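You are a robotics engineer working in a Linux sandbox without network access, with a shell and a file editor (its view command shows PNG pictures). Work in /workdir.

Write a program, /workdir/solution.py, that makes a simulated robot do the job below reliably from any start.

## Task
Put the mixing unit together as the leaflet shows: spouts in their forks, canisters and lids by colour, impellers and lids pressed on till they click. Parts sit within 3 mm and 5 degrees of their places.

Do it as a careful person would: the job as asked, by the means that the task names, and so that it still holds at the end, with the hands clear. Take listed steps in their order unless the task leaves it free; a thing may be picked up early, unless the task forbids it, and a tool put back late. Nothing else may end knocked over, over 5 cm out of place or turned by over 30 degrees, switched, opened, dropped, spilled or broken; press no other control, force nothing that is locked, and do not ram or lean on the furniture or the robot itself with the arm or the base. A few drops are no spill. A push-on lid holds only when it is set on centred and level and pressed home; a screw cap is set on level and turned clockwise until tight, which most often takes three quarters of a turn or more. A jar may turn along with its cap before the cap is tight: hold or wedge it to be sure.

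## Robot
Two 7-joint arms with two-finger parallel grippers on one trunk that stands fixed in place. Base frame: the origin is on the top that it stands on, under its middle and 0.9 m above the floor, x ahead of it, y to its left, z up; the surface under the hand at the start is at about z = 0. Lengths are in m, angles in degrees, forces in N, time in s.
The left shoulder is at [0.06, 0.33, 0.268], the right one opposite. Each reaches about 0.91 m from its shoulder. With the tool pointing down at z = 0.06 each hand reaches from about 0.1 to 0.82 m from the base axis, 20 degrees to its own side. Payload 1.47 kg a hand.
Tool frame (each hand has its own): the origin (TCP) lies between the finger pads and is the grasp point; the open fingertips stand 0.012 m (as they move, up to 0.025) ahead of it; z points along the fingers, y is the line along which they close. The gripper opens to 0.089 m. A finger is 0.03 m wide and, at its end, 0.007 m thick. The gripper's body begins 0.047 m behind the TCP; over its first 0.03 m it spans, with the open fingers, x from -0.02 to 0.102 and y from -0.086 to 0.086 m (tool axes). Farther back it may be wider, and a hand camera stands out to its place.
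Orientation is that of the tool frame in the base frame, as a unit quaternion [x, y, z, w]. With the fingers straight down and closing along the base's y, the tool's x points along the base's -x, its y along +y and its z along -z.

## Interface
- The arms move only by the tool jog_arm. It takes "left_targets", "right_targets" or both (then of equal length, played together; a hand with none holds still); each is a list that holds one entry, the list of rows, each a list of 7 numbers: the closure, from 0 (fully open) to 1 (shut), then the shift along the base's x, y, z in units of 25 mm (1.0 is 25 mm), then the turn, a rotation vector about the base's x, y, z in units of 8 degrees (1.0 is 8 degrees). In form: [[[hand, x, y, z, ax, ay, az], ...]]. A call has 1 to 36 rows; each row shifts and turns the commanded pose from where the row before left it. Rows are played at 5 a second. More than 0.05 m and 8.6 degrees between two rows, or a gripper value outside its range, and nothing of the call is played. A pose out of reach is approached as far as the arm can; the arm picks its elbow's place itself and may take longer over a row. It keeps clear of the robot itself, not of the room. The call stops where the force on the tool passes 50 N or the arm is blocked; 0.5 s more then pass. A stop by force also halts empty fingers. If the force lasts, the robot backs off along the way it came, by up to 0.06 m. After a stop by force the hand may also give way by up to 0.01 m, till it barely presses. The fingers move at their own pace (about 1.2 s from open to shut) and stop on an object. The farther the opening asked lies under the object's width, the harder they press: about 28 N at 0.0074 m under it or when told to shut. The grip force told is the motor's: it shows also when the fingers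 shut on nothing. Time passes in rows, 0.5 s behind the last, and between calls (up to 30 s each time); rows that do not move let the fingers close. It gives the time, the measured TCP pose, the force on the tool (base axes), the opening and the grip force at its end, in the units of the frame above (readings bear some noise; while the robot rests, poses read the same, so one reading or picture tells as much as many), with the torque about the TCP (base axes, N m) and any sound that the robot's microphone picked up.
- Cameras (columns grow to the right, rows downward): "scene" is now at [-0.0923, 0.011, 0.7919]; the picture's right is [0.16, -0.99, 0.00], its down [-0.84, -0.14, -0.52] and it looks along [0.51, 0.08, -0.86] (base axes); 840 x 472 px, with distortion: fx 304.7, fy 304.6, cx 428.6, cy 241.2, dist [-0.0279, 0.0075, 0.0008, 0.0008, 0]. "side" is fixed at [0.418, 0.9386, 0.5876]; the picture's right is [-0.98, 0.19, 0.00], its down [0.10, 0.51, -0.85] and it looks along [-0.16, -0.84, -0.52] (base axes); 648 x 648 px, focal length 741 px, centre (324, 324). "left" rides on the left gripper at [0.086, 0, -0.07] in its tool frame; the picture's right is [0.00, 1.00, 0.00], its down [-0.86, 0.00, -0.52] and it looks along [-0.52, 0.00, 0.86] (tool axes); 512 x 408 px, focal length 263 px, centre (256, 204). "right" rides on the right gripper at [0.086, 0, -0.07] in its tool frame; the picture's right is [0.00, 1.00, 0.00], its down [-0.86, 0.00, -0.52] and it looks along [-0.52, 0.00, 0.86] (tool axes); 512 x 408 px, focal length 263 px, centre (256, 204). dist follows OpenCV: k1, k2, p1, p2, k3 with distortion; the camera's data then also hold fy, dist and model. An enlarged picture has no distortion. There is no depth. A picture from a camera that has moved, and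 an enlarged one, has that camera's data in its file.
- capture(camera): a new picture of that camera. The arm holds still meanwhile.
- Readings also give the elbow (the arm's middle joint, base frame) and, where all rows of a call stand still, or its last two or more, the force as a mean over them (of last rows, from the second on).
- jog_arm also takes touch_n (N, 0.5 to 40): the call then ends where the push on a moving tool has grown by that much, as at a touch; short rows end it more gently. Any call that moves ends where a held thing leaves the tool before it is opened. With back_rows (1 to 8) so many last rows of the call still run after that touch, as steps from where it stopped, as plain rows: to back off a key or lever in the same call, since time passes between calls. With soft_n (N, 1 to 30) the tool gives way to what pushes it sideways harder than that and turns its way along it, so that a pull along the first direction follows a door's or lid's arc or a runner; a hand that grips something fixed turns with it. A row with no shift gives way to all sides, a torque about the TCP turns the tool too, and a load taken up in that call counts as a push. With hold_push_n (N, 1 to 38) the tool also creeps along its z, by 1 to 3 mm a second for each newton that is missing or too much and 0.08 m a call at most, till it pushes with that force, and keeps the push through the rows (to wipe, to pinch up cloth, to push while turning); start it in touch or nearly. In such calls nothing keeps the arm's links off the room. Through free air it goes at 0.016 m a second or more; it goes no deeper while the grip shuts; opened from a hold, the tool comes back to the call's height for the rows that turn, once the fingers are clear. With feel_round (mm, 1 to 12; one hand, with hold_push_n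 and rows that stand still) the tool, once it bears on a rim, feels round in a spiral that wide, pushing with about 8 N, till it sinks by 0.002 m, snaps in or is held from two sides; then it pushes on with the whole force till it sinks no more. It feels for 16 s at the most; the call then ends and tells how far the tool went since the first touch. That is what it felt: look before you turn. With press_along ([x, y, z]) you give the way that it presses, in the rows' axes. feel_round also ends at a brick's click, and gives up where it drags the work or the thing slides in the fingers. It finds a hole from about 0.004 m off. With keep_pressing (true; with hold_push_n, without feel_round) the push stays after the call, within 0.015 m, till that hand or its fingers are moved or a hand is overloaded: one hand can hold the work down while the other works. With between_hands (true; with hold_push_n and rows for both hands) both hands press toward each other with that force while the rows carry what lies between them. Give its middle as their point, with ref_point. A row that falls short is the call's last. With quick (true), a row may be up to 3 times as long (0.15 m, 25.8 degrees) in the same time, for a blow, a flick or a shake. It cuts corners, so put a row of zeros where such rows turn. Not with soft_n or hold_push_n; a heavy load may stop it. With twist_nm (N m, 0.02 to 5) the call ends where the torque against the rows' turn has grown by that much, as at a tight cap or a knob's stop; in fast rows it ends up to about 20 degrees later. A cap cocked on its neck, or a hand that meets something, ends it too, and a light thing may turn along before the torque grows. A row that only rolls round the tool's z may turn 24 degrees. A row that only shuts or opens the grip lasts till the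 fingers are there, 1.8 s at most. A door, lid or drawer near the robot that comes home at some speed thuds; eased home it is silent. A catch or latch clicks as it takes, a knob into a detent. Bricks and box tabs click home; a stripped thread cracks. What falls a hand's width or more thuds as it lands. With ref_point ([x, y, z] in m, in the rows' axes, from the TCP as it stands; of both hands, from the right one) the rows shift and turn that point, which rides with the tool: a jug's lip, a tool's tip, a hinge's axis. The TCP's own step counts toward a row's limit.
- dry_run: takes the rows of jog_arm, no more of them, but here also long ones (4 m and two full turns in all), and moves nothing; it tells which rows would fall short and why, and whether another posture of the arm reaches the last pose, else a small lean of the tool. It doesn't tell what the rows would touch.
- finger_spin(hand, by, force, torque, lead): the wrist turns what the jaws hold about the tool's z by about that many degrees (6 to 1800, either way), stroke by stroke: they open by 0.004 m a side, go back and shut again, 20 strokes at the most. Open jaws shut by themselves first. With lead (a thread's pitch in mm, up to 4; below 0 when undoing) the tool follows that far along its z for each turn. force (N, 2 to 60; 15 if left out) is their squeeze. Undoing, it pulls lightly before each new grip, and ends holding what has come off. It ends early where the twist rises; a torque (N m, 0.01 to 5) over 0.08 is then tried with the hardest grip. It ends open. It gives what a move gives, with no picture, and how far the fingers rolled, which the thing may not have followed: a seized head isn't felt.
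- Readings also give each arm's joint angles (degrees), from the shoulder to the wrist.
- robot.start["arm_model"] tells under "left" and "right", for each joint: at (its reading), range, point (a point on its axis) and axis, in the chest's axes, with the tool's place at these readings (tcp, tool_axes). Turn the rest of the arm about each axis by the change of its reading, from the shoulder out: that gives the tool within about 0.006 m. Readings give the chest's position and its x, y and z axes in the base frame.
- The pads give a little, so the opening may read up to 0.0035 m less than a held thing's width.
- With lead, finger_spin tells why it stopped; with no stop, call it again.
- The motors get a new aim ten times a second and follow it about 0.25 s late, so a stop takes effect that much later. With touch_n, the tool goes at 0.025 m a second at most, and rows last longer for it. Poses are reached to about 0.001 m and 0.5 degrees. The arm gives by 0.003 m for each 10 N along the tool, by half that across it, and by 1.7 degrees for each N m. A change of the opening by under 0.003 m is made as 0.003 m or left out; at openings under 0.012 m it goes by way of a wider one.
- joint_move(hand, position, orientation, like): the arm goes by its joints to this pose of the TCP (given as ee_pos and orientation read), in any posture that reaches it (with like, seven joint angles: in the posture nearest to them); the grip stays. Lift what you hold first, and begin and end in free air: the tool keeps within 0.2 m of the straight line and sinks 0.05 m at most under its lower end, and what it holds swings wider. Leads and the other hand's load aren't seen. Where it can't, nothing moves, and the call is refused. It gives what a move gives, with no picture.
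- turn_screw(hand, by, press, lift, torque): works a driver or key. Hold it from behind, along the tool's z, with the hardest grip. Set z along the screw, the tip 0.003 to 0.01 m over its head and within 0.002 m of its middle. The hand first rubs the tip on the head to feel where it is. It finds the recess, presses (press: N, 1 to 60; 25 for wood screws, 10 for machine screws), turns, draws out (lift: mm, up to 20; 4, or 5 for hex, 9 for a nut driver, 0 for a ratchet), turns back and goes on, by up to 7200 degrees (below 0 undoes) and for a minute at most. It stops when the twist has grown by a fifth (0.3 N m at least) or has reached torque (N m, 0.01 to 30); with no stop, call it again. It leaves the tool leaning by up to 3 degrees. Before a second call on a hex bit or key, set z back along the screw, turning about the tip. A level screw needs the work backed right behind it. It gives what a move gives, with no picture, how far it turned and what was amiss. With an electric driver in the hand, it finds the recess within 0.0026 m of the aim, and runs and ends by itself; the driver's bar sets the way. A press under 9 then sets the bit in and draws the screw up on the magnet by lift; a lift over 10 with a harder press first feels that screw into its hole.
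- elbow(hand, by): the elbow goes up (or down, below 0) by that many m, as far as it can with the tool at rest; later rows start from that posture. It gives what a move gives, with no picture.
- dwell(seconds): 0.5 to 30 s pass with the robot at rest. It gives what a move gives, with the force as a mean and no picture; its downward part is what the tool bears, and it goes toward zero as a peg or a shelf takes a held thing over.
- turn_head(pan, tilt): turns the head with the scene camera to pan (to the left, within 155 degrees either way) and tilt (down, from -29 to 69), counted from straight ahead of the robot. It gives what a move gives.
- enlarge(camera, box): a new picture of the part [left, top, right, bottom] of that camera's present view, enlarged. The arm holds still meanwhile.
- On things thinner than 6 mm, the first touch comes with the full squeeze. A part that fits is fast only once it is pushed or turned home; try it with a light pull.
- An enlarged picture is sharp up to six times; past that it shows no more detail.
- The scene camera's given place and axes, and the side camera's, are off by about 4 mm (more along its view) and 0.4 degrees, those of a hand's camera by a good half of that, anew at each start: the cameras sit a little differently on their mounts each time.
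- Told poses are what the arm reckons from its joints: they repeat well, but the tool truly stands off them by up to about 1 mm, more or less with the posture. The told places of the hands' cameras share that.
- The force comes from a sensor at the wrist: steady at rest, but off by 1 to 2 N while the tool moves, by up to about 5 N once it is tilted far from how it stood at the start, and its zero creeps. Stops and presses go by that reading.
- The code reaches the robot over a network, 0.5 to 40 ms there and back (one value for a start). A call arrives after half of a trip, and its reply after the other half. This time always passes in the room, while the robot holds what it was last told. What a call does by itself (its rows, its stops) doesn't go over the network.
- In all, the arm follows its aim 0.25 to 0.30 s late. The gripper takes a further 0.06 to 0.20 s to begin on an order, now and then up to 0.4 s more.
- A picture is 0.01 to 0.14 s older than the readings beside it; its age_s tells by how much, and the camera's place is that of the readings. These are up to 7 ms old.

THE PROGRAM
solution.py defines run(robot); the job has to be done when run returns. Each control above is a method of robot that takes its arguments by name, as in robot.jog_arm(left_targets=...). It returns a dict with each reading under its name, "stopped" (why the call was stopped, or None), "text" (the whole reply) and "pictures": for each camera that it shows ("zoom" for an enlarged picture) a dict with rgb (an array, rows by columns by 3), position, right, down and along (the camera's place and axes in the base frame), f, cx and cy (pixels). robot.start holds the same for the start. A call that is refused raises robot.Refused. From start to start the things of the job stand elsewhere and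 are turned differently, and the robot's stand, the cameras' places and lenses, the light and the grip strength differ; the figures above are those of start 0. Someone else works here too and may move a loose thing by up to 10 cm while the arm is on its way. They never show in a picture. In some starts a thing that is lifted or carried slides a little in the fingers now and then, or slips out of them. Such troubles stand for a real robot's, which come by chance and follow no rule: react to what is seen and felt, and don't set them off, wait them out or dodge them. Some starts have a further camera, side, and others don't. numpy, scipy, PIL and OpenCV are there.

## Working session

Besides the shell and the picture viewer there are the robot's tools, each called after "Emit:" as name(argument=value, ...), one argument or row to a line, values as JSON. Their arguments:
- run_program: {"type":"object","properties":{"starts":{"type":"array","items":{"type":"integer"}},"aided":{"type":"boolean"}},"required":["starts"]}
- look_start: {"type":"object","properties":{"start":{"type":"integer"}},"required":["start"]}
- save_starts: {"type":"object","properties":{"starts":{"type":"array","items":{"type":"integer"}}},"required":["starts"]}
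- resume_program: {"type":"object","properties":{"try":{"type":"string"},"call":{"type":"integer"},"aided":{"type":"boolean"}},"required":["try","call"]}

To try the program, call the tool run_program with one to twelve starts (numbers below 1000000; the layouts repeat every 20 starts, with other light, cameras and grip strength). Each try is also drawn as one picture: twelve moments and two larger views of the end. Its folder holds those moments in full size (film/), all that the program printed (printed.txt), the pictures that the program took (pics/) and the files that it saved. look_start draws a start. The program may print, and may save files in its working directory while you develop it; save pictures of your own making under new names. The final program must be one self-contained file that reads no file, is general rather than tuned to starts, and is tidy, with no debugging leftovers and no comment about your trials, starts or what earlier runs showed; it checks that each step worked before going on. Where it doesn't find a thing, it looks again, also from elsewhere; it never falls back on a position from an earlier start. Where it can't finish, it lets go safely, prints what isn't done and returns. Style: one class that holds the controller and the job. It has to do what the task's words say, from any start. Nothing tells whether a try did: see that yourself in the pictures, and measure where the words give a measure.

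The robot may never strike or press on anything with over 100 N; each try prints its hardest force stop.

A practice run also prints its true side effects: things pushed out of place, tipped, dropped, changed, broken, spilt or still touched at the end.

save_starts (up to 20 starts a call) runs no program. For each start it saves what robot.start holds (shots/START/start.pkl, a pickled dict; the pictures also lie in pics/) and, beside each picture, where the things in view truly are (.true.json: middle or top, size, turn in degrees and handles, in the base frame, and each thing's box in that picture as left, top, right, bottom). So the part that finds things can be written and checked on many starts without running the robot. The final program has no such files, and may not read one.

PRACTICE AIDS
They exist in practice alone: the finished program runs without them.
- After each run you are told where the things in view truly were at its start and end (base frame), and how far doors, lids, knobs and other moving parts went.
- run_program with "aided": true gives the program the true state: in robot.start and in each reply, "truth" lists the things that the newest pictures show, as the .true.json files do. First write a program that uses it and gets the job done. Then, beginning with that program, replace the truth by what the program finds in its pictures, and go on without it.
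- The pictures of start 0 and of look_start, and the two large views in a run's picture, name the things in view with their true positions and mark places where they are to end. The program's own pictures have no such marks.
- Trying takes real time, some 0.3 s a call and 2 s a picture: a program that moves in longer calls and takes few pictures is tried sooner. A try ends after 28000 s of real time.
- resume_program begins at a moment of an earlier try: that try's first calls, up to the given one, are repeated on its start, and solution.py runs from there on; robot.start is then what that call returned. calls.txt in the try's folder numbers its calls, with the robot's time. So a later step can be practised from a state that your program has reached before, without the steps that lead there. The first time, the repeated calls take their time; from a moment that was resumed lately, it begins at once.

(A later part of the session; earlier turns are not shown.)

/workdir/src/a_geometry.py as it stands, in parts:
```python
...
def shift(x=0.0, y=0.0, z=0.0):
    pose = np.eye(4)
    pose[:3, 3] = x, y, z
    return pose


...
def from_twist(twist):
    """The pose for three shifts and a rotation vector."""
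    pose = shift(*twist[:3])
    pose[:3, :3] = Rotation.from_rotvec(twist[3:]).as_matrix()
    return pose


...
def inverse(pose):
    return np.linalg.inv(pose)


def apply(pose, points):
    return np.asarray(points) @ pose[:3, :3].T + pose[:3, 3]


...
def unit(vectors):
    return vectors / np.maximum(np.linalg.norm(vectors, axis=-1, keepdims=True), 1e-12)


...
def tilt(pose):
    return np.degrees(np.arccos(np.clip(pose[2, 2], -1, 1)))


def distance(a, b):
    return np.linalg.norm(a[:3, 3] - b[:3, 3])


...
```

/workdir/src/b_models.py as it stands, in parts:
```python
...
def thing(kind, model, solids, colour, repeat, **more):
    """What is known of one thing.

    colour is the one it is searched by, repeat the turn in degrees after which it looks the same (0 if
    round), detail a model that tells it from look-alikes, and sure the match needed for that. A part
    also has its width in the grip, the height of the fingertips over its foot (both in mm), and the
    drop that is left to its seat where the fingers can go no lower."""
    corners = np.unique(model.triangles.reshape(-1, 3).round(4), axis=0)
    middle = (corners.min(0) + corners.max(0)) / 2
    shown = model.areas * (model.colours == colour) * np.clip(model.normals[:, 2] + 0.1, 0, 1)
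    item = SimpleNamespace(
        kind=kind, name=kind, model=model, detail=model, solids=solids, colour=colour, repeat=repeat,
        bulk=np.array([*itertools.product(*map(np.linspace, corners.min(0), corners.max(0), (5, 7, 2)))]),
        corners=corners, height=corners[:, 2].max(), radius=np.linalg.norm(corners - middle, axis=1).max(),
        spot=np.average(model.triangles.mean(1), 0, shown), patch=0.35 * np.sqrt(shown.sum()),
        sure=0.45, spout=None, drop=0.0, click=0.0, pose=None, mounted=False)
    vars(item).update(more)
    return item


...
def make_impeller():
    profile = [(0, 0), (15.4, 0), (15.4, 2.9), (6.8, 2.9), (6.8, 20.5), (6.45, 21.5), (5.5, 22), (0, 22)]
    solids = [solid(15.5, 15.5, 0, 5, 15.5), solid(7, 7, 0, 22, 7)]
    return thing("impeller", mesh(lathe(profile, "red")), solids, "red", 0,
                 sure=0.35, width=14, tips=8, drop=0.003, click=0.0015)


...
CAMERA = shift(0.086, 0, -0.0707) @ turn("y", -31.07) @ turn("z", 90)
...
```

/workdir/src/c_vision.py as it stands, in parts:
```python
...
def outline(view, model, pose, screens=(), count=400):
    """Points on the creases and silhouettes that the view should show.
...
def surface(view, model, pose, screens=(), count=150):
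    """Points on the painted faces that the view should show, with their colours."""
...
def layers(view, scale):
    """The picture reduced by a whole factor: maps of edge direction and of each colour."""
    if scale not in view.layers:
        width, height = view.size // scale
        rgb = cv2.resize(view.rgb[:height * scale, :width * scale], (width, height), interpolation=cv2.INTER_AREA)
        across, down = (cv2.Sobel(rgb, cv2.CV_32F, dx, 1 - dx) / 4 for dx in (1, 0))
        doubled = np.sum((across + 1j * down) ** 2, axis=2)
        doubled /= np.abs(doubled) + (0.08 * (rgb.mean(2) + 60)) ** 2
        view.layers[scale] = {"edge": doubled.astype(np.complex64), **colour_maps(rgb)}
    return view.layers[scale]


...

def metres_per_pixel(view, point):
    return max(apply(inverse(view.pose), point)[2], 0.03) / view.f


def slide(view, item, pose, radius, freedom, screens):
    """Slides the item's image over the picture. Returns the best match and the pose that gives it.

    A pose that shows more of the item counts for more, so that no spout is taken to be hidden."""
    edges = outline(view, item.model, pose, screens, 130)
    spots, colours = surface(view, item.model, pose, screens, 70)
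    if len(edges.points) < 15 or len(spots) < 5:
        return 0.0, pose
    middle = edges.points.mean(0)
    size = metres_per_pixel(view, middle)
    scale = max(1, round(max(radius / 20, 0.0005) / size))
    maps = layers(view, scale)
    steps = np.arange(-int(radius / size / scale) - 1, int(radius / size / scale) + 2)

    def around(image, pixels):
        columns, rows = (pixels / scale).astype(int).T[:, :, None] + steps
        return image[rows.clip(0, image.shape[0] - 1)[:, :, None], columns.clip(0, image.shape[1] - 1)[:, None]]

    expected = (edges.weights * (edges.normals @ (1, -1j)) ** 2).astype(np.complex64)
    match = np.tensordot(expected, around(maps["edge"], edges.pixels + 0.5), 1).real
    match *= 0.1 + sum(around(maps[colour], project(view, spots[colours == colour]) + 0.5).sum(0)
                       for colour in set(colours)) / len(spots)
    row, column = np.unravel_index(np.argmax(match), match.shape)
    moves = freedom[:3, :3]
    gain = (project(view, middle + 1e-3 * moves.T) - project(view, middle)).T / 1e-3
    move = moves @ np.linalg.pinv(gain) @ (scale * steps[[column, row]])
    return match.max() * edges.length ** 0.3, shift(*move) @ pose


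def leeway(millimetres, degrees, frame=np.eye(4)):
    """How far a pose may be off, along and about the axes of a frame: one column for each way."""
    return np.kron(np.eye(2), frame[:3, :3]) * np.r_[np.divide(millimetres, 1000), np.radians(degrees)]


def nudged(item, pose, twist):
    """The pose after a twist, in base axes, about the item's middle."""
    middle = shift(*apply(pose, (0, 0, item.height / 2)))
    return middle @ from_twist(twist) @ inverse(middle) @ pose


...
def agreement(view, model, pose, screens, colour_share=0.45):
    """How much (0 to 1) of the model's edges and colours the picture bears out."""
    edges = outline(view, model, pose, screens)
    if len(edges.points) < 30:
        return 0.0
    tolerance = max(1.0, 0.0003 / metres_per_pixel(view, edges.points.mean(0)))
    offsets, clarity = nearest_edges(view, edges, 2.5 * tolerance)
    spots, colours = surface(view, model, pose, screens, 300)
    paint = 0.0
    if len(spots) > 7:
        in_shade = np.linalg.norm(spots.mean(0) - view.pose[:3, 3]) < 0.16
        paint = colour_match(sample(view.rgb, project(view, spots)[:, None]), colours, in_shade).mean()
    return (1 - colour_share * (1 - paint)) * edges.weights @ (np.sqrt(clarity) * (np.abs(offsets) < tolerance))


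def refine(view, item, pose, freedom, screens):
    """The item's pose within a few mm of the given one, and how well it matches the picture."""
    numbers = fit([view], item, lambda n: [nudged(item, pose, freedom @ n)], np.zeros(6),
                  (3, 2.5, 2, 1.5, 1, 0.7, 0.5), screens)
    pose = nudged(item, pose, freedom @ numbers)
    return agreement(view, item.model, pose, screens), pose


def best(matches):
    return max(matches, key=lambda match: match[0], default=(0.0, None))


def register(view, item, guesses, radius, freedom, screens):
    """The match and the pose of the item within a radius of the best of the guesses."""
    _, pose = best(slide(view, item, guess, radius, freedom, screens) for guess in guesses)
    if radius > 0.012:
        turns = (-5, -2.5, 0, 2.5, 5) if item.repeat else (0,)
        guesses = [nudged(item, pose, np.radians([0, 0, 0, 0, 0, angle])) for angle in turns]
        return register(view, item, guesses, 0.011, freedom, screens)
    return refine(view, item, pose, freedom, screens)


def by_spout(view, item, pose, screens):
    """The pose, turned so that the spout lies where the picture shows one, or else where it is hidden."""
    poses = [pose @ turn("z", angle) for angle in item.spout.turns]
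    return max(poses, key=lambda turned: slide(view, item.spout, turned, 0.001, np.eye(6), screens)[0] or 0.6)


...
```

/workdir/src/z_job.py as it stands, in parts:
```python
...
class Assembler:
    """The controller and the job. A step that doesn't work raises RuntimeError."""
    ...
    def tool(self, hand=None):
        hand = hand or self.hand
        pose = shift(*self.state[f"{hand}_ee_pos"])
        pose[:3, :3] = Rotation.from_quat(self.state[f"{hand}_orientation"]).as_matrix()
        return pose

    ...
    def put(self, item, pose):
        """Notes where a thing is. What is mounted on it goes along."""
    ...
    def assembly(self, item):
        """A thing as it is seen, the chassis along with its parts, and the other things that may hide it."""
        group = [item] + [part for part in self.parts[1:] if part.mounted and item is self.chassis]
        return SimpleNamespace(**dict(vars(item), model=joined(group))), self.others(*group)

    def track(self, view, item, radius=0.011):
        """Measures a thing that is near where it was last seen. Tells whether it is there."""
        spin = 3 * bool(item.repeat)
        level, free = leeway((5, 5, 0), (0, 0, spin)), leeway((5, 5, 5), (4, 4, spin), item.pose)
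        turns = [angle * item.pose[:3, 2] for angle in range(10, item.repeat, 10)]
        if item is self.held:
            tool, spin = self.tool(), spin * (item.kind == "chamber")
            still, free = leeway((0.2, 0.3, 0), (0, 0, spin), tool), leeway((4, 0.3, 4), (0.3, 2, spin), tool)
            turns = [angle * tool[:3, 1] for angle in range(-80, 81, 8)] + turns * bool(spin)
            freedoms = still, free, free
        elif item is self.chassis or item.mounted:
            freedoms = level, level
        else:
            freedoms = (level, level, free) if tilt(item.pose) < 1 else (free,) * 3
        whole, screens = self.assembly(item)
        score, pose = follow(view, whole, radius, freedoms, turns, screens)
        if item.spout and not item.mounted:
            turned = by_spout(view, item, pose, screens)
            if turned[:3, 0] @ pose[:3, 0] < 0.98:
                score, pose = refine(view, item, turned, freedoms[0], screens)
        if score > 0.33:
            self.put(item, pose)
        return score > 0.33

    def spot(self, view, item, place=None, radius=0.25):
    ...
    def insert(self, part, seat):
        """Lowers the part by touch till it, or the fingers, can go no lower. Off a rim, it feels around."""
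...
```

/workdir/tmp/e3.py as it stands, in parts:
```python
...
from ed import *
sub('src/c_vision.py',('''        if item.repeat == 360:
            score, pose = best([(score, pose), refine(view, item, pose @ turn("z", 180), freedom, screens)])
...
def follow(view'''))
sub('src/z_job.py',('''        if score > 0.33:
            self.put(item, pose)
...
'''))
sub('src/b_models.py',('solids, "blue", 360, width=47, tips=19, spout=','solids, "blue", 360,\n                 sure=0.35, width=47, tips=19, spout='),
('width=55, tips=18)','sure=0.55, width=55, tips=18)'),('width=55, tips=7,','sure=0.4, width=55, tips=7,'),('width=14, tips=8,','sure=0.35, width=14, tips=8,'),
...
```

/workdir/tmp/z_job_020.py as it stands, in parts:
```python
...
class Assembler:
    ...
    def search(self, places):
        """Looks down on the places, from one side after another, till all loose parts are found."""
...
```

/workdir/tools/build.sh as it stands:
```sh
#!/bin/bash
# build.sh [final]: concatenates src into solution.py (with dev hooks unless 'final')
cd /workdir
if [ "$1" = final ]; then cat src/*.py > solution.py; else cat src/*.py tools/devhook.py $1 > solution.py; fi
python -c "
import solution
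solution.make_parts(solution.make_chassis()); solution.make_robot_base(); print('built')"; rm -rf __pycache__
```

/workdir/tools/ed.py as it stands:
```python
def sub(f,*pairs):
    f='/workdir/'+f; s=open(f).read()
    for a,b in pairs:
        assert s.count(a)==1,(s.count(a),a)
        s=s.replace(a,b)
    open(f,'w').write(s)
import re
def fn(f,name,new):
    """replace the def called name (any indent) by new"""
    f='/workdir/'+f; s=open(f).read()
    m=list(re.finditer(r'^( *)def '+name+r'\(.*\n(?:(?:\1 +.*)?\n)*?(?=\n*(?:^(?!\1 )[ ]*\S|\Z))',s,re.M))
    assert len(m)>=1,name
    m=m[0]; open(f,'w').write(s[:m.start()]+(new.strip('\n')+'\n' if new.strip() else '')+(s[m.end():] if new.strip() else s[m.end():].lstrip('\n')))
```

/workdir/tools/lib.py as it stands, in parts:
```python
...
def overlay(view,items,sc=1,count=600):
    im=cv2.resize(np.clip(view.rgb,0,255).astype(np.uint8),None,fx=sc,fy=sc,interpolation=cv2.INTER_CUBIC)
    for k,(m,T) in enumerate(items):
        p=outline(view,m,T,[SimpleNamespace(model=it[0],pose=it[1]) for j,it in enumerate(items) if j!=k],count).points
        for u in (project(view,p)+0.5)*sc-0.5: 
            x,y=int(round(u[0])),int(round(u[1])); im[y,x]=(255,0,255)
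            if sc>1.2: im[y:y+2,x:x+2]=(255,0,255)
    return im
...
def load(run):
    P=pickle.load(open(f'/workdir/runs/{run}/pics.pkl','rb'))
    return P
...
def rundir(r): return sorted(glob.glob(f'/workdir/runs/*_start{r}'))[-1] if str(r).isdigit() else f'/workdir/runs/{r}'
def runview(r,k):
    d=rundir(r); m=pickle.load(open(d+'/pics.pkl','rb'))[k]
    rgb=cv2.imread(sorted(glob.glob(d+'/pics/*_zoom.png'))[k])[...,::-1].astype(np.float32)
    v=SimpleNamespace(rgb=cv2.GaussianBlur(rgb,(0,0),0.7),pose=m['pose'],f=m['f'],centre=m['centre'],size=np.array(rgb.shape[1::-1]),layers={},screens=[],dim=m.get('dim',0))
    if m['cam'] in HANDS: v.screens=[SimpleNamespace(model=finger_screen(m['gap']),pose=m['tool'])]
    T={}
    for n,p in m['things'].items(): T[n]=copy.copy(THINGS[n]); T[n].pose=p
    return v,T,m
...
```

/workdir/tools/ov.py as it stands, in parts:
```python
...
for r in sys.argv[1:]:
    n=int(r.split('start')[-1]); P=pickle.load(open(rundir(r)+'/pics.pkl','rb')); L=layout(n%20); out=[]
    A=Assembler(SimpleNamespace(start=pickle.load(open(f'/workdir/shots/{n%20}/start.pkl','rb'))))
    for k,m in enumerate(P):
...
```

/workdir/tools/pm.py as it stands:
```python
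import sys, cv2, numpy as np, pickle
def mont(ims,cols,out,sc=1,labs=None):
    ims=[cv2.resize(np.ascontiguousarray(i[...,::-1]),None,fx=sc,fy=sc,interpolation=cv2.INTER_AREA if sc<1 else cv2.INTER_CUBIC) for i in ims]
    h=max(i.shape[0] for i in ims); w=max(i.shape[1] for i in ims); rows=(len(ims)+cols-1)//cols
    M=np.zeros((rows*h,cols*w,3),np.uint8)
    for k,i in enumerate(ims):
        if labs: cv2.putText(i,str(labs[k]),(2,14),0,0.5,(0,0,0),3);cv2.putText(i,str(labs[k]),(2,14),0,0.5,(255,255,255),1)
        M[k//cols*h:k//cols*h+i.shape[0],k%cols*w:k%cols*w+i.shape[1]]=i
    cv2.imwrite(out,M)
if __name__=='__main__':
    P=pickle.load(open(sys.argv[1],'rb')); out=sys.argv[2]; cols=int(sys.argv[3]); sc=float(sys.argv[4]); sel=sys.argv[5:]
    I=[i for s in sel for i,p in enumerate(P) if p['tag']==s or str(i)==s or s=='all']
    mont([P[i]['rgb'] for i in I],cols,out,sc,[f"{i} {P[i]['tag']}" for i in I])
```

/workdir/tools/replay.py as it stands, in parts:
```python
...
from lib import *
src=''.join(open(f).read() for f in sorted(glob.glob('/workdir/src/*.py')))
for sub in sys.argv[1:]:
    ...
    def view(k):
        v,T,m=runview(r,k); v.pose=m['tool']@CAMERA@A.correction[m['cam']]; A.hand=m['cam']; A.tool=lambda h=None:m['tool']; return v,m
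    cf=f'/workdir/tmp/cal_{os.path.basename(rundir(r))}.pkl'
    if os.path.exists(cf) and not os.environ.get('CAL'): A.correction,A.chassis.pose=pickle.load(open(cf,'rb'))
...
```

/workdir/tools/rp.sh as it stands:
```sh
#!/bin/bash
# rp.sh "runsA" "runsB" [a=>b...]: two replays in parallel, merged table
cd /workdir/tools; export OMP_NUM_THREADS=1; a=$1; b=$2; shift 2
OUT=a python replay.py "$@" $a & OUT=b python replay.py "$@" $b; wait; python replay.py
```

View /workdir/tmp/m.png

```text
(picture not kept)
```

```bash
cd /workdir
cat > tools/sl.py <<'E'
# sl.py [a=>b] runs: in-hand tracking from perturbed starting holds
import os
from lib import *
src=''.join(open(f).read() for f in sorted(glob.glob('/workdir/src/*.py')))
for sub in sys.argv[1:]:
    if '=>' in sub: a,b=sub.split('=>'); assert a in src,a; src=src.replace(a,b)
exec(src); R={}
for r in [a for a in sys.argv[1:] if '=>' not in a]:
    n=int(r.split('start')[-1]); P=pickle.load(open(rundir(r)+'/pics.pkl','rb')); rng=np.random.default_rng(n)
    A=Assembler(SimpleNamespace(start=pickle.load(open(f'/workdir/shots/{n%20}/start.pkl','rb')))); by={t.name:t for t in A.parts}
    corr=pickle.load(open(f'/workdir/tmp/cal_{os.path.basename(rundir(r))}.pkl','rb'))[0]; done=set()
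    for k,m in enumerate(P):
        st,_,name=m['step'].partition(' ')
        if st!='bring' or name in done or os.environ.get('KIND','') not in name: continue
        done.add(name); v,T,m=runview(r,k); tool=m['tool']; v.pose=tool@CAMERA@corr[m['cam']]; A.hand=m['cam']; A.tool=lambda h=None:tool
        for p in A.parts: p.pose=None
        part=A.held=by[name]; part.pose=T[name].pose; A.track(v,part); A.track(v,part); ref=part.pose
        if agreement(v,part.model,ref,[])<0.5: continue
        for j in range(2):
            d=rng.uniform(-1,1,3)*(0.009,0.009,np.radians(20)); part.pose=tool@from_twist([d[0],0,d[1],0,d[2],0])@inverse(tool)@ref
            t=time.time(); ok=A.track(v,part); e=inverse(ref)@part.pose
            R.setdefault(part.kind,[]).append((np.hypot(*e[:2,3])*1000+99*(not ok),abs(e[2,3])*1000,tilt(e),time.time()-t,n,k))
if os.environ.get('OUT'): pickle.dump(R,open(f"/workdir/tmp/sl_{os.environ['OUT']}.pkl",'wb'))
else:
    for o in 'ab':
        for key,E in pickle.load(open(f'/workdir/tmp/sl_{o}.pkl','rb')).items(): R.setdefault(key,[]).extend(E)
    for key,E in R.items():
        E=np.array(E); bad=E[(E[:,0]>1.5)|(E[:,1]>2)|(E[:,2]>3)]
        print(f'{key:9s} n{len(E)} bad {len(bad)} med',np.median(E[:,:4],0).round(1),*[f'{b[4]:.0f}:{b[5]:.0f}({b[0]:.1f},{b[1]:.1f},{b[2]:.0f})' for b in bad[np.argsort(-bad[:,0])][:4]])
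E
cat > tools/sl.sh <<'E'
#!/bin/bash
cd /workdir/tools; export OMP_NUM_THREADS=1
OUT=a python sl.py "$@" 021_start44 021_start48 020_start2 & OUT=b python sl.py "$@" 021_start51 021_start53 020_start9; wait; python sl.py
E
chmod +x tools/sl.sh; tools/sl.sh
```

```text
impeller  n24 bad 23 med [1.4 0.8 7.5 0.2] 48:17(15.2,8.6,17) 44:17(7.9,8.1,14) 53:20(6.6,2.8,18) 9:30(4.0,0.1,18)
chamber   n24 bad 9 med [0.5 0.2 0.4 0.6] 9:35(118.2,6.6,19) 44:32(106.7,7.4,2) 51:32(5.4,2.2,4) 53:34(3.9,1.8,2)
funnel    n24 bad 14 med [3.8 2.1 3.5 0.3] 9:50(116.3,7.1,15) 51:37(109.9,4.1,19) 48:37(106.6,4.8,16) 9:45(106.5,7.3,18)
cover     n24 bad 13 med [1.6 1.2 1.6 0.3] 51:47(118.5,4.9,19) 48:52(117.5,0.2,20) 9:55(112.5,8.7,17) 53:59(112.2,3.0,19)
canister  n24 bad 12 med [0.8 0.5 1.1 0.3] 48:62(124.7,0.2,19) 9:65(120.8,10.2,13) 51:57(114.5,5.2,14) 9:65(114.3,6.0,9)
lid       n24 bad 13 med [1.6 1.2 1.7 0.3] 2:70(19.1,5.8,19) 9:75(7.7,1.5,5) 53:74(5.3,5.9,4) 53:79(4.7,1.1,2)
pan       n10 bad 9 med [7.2 1.4 1.8 0.3] 51:12(18.7,1.6,10) 53:15(13.3,3.6,7) 48:12(8.8,1.2,13) 9:20(8.3,0.5,2)
```

```bash
cd /workdir && cp -r src tmp/src_before_slide && cat > tmp/e4.py <<'E'
import sys; sys.path.insert(0,'/workdir/tools')
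from ed import *
V='src/c_vision.py'
fn(V,'slide','''
def slide(view, item, pose, radius, freedom, screens):
    """Shifts the item over a grid in its two freest directions. Returns the best match and the pose there.

    A pose that shows more of the item counts for more."""
    edges = outline(view, item.model, pose, screens, 130)
    spots, colours = surface(view, item.model, pose, screens, 50)
    if len(edges.points) < 15 or len(spots) < 5:
        return 0.0, pose
    ways = freedom[:3, :3].T
    ways = unit(ways[np.argsort(np.linalg.norm(np.cross(ways, spots[0] - view.pose[:3, 3]), axis=1))[1:]])
    step = max(radius / 20, 0.0005)
    steps = np.arange(-int(radius / step), int(radius / step) + 1) * step
    moves = np.dstack(np.meshgrid(steps, steps)).reshape(-1, 2) @ ways
    scale = max(1, round(step / metres_per_pixel(view, spots.mean(0))))
    maps = layers(view, scale)

    def under(image, points):
        local = apply(inverse(view.pose), points).T[:, :, None], (moves @ view.pose[:3, :3]).T[:, None]
        x, y, z = np.add(*map(np.float32, local))
        pixels = [np.float32(view.f / scale) * side / z + np.float32((middle + 0.5) / scale - 0.5)
                  for side, middle in zip((x, y), view.centre)]
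        return cv2.remap(image, *pixels, cv2.INTER_NEAREST)

    expected = edges.weights * (edges.normals @ (1, -1j)) ** 2
    match = (np.complex64(expected) @ under(maps["edge"], edges.points).view(np.complex64)[..., 0]).real
    match *= 0.1 + sum(under(maps[colour], spots[colours == colour]).sum(0) for colour in set(colours)) / len(spots)
    return match.max() * edges.length ** 0.3, shift(*moves[match.argmax()]) @ pose
''')
sub(V,('{"edge": doubled.astype(np.complex64), ','{"edge": np.dstack([doubled.real, doubled.imag]), '))
fn(V,'register','''
def register(view, item, guesses, radius, freedom, screens, tries=1):
    """The match and the pose of the item within a radius of one of the guesses."""
    swing = np.r_[0, 0, 0, max(freedom[3:, 3:].T, key=np.linalg.norm)]
    rough = [slide(view, item, guess, radius, freedom, screens) for guess in guesses]
    matches = []
    for _, pose in sorted(rough, key=lambda match: -match[0])[:tries]:
        if radius > 0.012:
            _, pose = best(slide(view, item, nudged(item, pose, share * swing), 0.01, freedom, screens)
                           for share in (0, -0.5, 0.5, -1, 1))
        matches.append(refine(view, item, pose, freedom, screens))
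    return best(matches)
''')
fn(V,'follow','''
def follow(view, item, radius, still, cases, screens):
    """The match and the pose of an item that may have stayed, within the freedom still, or have moved.

    Each case of moving has its freedom and its turns, and must match clearly better than those before."""
    match = refine(view, item, item.pose, still, screens)
    for freedom, turns in cases:
        if match[0] < 0.75:
            guesses = [nudged(item, item.pose, np.r_[0, 0, 0, np.radians(swing)]) for swing in turns]
            other = register(view, item, [item.pose, *guesses], radius, freedom, screens, 4)
            if other[0] > match[0] + 0.1 + 4 * distance(match[1], other[1]):
                match = other
    return match
''')
fn('src/z_job.py','track','''
    def track(self, view, item, radius=0.011):
        """Measures a thing that is near where it was last seen. Tells whether it is there."""
        spin = 3 * bool(item.repeat)
        still, free = leeway((5, 5, 0), (0, 0, spin)), leeway((5, 5, 5), (4, 4, spin), item.pose)
        if item is self.held:
            tool, spin, radius = self.tool(), 1.9 * (item.kind == "chamber"), 0.022
            still, free = leeway((0.2, 0.3, 0), (0, 0, spin), tool), leeway((4, 0.3, 4), (0.3, 2, spin), tool)
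            cases = [(free, np.outer(range(-86, 87, 4), tool[:3, 1]))]
        elif item is self.chassis or item.mounted:
            cases = [(still, [])]
        else:
            still = still if tilt(item.pose) < 1 else free
            cases = [(still, []), (free, np.outer(range(10, item.repeat, 10), item.pose[:3, 2]))]
        whole, screens = self.assembly(item)
        score, pose = follow(view, whole, radius, still, cases, screens)
        if item.spout and not item.mounted:
            turned = by_spout(view, item, pose, screens)
            if turned[:3, 0] @ pose[:3, 0] < 0.98:
                score, pose = refine(view, item, turned, still, screens)
        if score > 0.33:
            self.put(item, pose)
        return score > 0.33
''')
E
python tmp/e4.py; tools/sl.sh
```

```text
impeller  n22 bad 17 med [1.9 1.2 7.3 0.6] 44:22(13.2,2.5,44) 51:22(10.5,2.6,62) 2:20(9.1,4.6,50) 51:22(7.3,6.6,63)
chamber   n24 bad 0 med [0.2 0.1 0.2 1. ]
cover     n24 bad 0 med [0.2 0.2 0.3 0.7]
canister  n24 bad 0 med [0.1 0.  0.1 0.8]
lid       n24 bad 0 med [0.2 0.2 0.2 0.7]
pan       n10 bad 1 med [0.  0.1 0.1 0.8] 51:12(8.2,0.1,0)
funnel    n14 bad 14 med [103.    3.7   8.    0.8] 2:40(106.5,8.4,16) 53:44(106.4,7.4,0) 48:37(106.4,4.7,16) 9:50(106.1,7.1,18)
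```

```bash
cd /workdir/tools && python - <<'E'
from ed import *
sub('tools/sl.py',("            R.setdefault(part.kind","            if f'{n}:{k}' in os.environ.get('SHOW','').split(','): ims.append(overlay(v,[(part.model,part.pose if j else ref)],1,400)); labs.append(f'{n}:{k} {agreement(v,part.model,part.pose if j else ref,[]):.2f} sl {slide(v,part,part.pose if j else ref,0.022,leeway((4,.3,4),(0,0,0),tool),[])[0]:.2f}'); mont(ims,4,'/workdir/tmp/m.png',0.8,labs)\n            R.setdefault(part.kind"),("R={}\n","R={}; ims=[]; labs=[]\n"))
E
export OMP_NUM_THREADS=1; OUT=c SHOW=44:22,51:22,51:37,44:42 KIND=el python sl.py 021_start44 021_start51
```

```text
(no output)
```

View /workdir/tmp/m.png

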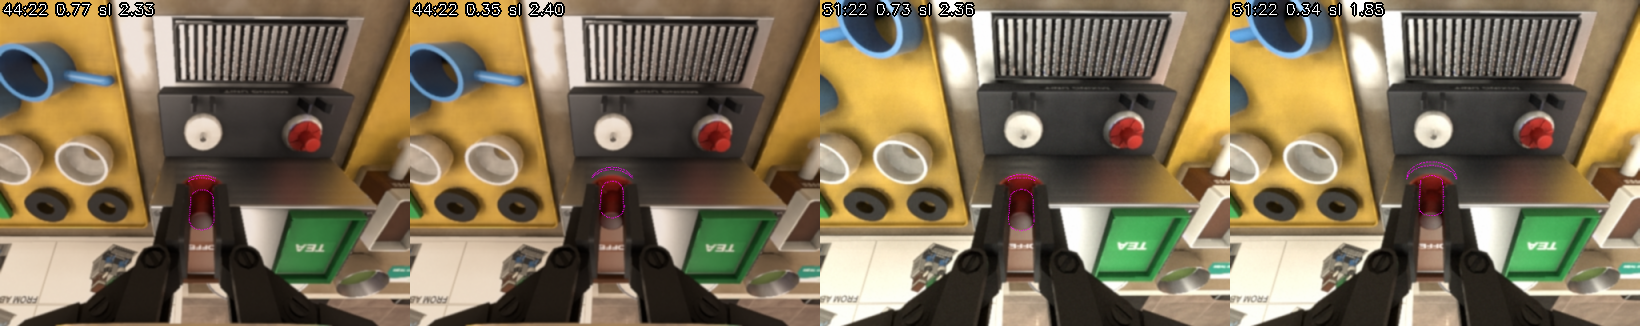

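```bash
cd /workdir/tools; export OMP_NUM_THREADS=1; OUT=c SHOW=48:37,53:44 KIND=funnel python sl.py 021_start48 021_start53
```

```text
(no output)
```

View /workdir/tmp/m.png

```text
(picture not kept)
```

```bash
cd /workdir && cat > tmp/e5.py <<'E'
import sys; sys.path.insert(0,'/workdir/tools')
from ed import *
V='src/c_vision.py'
sub(V,('''    match *= 0.1 + sum(under(maps[colour], spots[colours == colour]).sum(0) for colour in set(colours)) / len(spots)
''','''    paint = sum(under(maps[colour], spots[colours == colour]).sum(0) for colour in set(colours)) / len(spots)
    match *= 1 - (0.3 if shaded(view, spots) else 0.9) * (1 - paint)
'''),
('''        in_shade = np.linalg.norm(spots.mean(0) - view.pose[:3, 3]) < 0.16
''',''),('colours, in_shade).mean()','colours, shaded(view, spots)).mean()'),
('''def metres_per_pixel(''','''def shaded(view, points):
    """Whether the points are so near that they lie in the hand's shade."""
    return np.linalg.norm(points.mean(0) - view.pose[:3, 3]) < 0.16


def metres_per_pixel('''))
sub('src/z_job.py',('range(-86, 87, 4)','range(-item.swing, item.swing + 1, 4)'))
sub('src/b_models.py',('spout=None,','spout=None, swing=86,'),('sure=0.35, width=14,','sure=0.35, swing=18, width=14,'))
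sub('tools/sl.py',("(0.009,0.009,np.radians(20));","(0.009,0.009,np.radians(20))*(0.6 if part.kind=='impeller' else 1);"),("or name in done or","or name in done or (os.environ.get('CLOSE') and P[k-1]['step']!=m['step']) or"))
E
python tmp/e5.py; tools/sl.sh; CLOSE=1 tools/sl.sh
```

```text
impeller  n24 bad 13 med [0.6 0.3 3.1 0.3] 51:22(2.0,0.2,9) 48:22(1.6,0.7,4) 48:22(1.3,0.6,3) 51:17(1.3,0.2,4)
chamber   n24 bad 0 med [0.2 0.1 0.2 0.9]
funnel    n24 bad 0 med [0.2 0.1 0.1 0.7]
cover     n24 bad 0 med [0.2 0.1 0.2 0.7]
canister  n24 bad 0 med [0.1 0.  0.1 0.7]
lid       n22 bad 0 med [0.2 0.2 0.2 0.6]
pan       n10 bad 1 med [0.1 0.1 0.1 0.7] 9:20(8.5,0.3,2)
pan       n12 bad 2 med [0.1 0.2 0.1 0.8] 9:21(0.8,3.6,0) 9:21(0.4,1.2,3)
impeller  n20 bad 8 med [0.3 0.7 2.  0.4] 51:18(1.8,0.3,7) 2:26(1.7,1.8,2) 51:18(1.4,2.6,5) 48:23(0.5,0.0,3)
chamber   n22 bad 0 med [0.1 0.  0.1 1.1]
funnel    n24 bad 0 med [0.1 0.  0.  0.8]
cover     n24 bad 0 med [0.2 0.1 0.2 0.8]
canister  n22 bad 0 med [0.1 0.1 0.  0.8]
lid       n22 bad 3 med [0.2 0.2 0.2 0.9] 9:76(7.4,7.9,6) 9:76(7.3,7.9,6) 9:83(1.8,2.3,2)
```

```bash
cd /workdir/tools; export OMP_NUM_THREADS=1; CAL=1 ./rp.sh "41 44 46 2 47" "48 50 51 53 9" | grep -v grip | cut -c1-170; python ov.py 0 13 19 2 7 9 40 41 > ../tmp/a.txt 2>&1 & python ov.py 44 46 47 48 50 51 53 59 > ../tmp/b.txt; wait; cat ../tmp/a.txt ../tmp/b.txt | sed -E 's/T\[[][0-9,-]*//g; s/ +/ /g'
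```

```text
cal             n 20 med [ 0.1 -0. ] sd [0.4 0.3] s 0.80 min 0.74@9:r
cal view        n 60 med [-0. -0.] sd [0.2 0.2] s 0.77 min 0.39@2:6
canister held   n 16 med [-0.  0.] sd [0. 0.] s 0.73 min 0.68@44:58
canister hover  n 12 med [-0.9  0.1] sd [0.7 0.4] s 0.85 min 0.71@9:63
canister sup    n 16 med [-0.2  0.3] sd [0.5 0.4] s 0.57 min 0.48@44:57
chamber held    n 26 med [ 0. -0.] sd [2.8 0.1] s 0.69 min 0.60@44:28 41:33[-12.9,-0.3,16.5,45.3,-67.6] 46:45[-4.9,-0.1,-8.9,12.6,0.3] 46:46[-4.9,-0.1,-8.9,12.6,0.4]
chamber hover   n 17 med [-0.6 -0.1] sd [0.5 0.5] s 0.81 min 0.70@41:30
chamber sup     n 26 med [-0.1  0. ] sd [0.6 0.4] s 0.74 min 0.31@50:29
cover held      n 18 med [-0. -0.] sd [0.2 0. ] s 0.80 min 0.72@51:47 50:48[-0.7,0.1,6.3,0.4,0.0] 50:49[-0.7,0.0,6.3,0.4,0.0]
cover hover     n 13 med [0.  0.2] sd [0.5 0.3] s 0.80 min 0.64@48:45
cover sup       n 18 med [-1.   0.1] sd [0.8 0.9] s 0.75 min 0.48@48:48 50:48[-2.4,1.9,0.0,0.0,0.0] 50:49[-2.4,2.2,0.0,0.0,0.0] 51:47[-1.8,-0.6,0.0,0.0,0.0]
funnel held     n 20 med [0. 0.] sd [0. 0.] s 0.83 min 0.64@51:43
funnel hover    n 14 med [-0.   0.2] sd [0.4 0.2] s 0.87 min 0.75@9:48
funnel sup      n 20 med [-0.7  0.1] sd [0.6 0.6] s 0.85 min 0.74@51:42 50:38[-1.9,0.7,0.0,0.0,-0.0] 50:39[-2.3,0.9,-0.0,0.0,-0.0] 50:43[-1.9,1.1,0.0,0.0,0.4]
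impeller held   n 28 med [-0.  -0.1] sd [0.5 0.1] s 0.74 min 0.55@47:25 47:24[1.7,-0.1,-3.1,0.1,0.0] 47:25[1.8,-0.1,-3.0,0.1,0.0]
impeller hover  n 20 med [-0.   0.3] sd [0.3 0.3] s 0.79 min 0.70@41:20
impeller sup    n 28 med [-0.1  0.1] sd [0.5 0.3] s 0.66 min 0.46@48:18 50:24[-1.7,0.7,0.0,0.0,0.3]
lid held        n 16 med [-0.2  0. ] sd [0.1 0. ] s 0.71 min 0.58@44:73
lid hover       n 12 med [-0.   0.1] sd [0.5 0.3] s 0.90 min 0.81@48:65
lid sup         n 16 med [-0.5 -0.3] sd [0.6 0.4] s 0.75 min 0.49@48:73
pan held        n 14 med [-0. -0.] sd [0.1 0. ] s 0.77 min 0.55@44:13
pan hover       n 10 med [0.1 0. ] sd [0.5 0.4] s 0.80 min 0.66@2:10
pan sup         n 14 med [-0.1  0.3] sd [0.5 0.8] s 0.64 min 0.50@44:13 50:14[-1.2,1.9,0.0,0.0,0.2]
0 l0.65h180 c0.66h10 rej coffee canister 11 0.35 []
13 l0.65h180 c0.81h180 []
19 l0.73h-179 c0.79h-180 rej pan 7 0.31 rej coffee lid 8 0.32 []
2 l0.80h-180 c0.85h179 rej pan 7 0.38 []
7 l0.65h-180 c0.78h-180 ['pan', 'tea canister', 'coffee canister', 'tea lid', 'coffee lid']
9 l0.62h-180 c0.77h88 []
40 l0.61h180 c0.80h11 []
41 l0.57h179 c0.76h180 []
chamberb 0.42@40 0.48@40 0.53@7 | funnelw 0.61@40 0.64@40 0.76@7 | impellerr 0.64@7 0.67@40 0.69@13 | coverb 0.42@40 0.43@40 0.55@41 | canistert 0.5@0 0.68@2 0.71@40 | pang 0.53@0 0.65@13 0.67@9 | lidg 0.72@19 0.8@40 0.8@41 | canisterb 0.64@0 0.67@9 0.7@40 | lidb 0.56@2 0.62@0 0.67@19 | 44 l0.82h180 c0.81h180 []
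46 l0.59h180 c0.79h-180 []
47 l0.63h-179 c0.74h-180 []
48 l0.76h-179 c0.77h-180 []
50 l0.81h-180 c0.80h-180 []
51 l0.81h180 c0.78h180 rej coffee cover 7 0.39 []
53 l0.79h-179 c0.79h-180 []
59 l0.67h179 c0.78h180 rej pan 7 0.37 []
chamberb 0.59@51 0.69@47 0.69@59 | funnelw 0.79@51 0.79@51 0.8@47 | impellerr 0.7@53 0.71@47 0.71@51 | coverb 0.44@48 0.57@44 0.59@51 | canistert 0.64@44 0.64@48 0.65@47 | canisterb 0.5@48 0.61@47 0.64@50 | pang 0.58@53 0.65@59 0.66@51 | lidb 0.61@47 0.64@59 0.67@51 | lidg 0.77@51 0.8@46 0.83@59 | 
```

```bash
cd /workdir && tools/build.sh && cat > tools/sum.sh <<'E'
#!/bin/bash
# sum.sh runprefix: setbacks and end line per start
for d in /workdir/runs/$1_*; do echo "== ${d##*start} $(tail -1 $d/log.txt) | $(grep -v '^Not mounted' $d/printed.txt | cut -c1-70 | uniq -c | sed 's/^ *//' | head -${2:-7} | tr '\n' ';')"; done
E
chmod +x tools/sum.sh
```

```text
built
```

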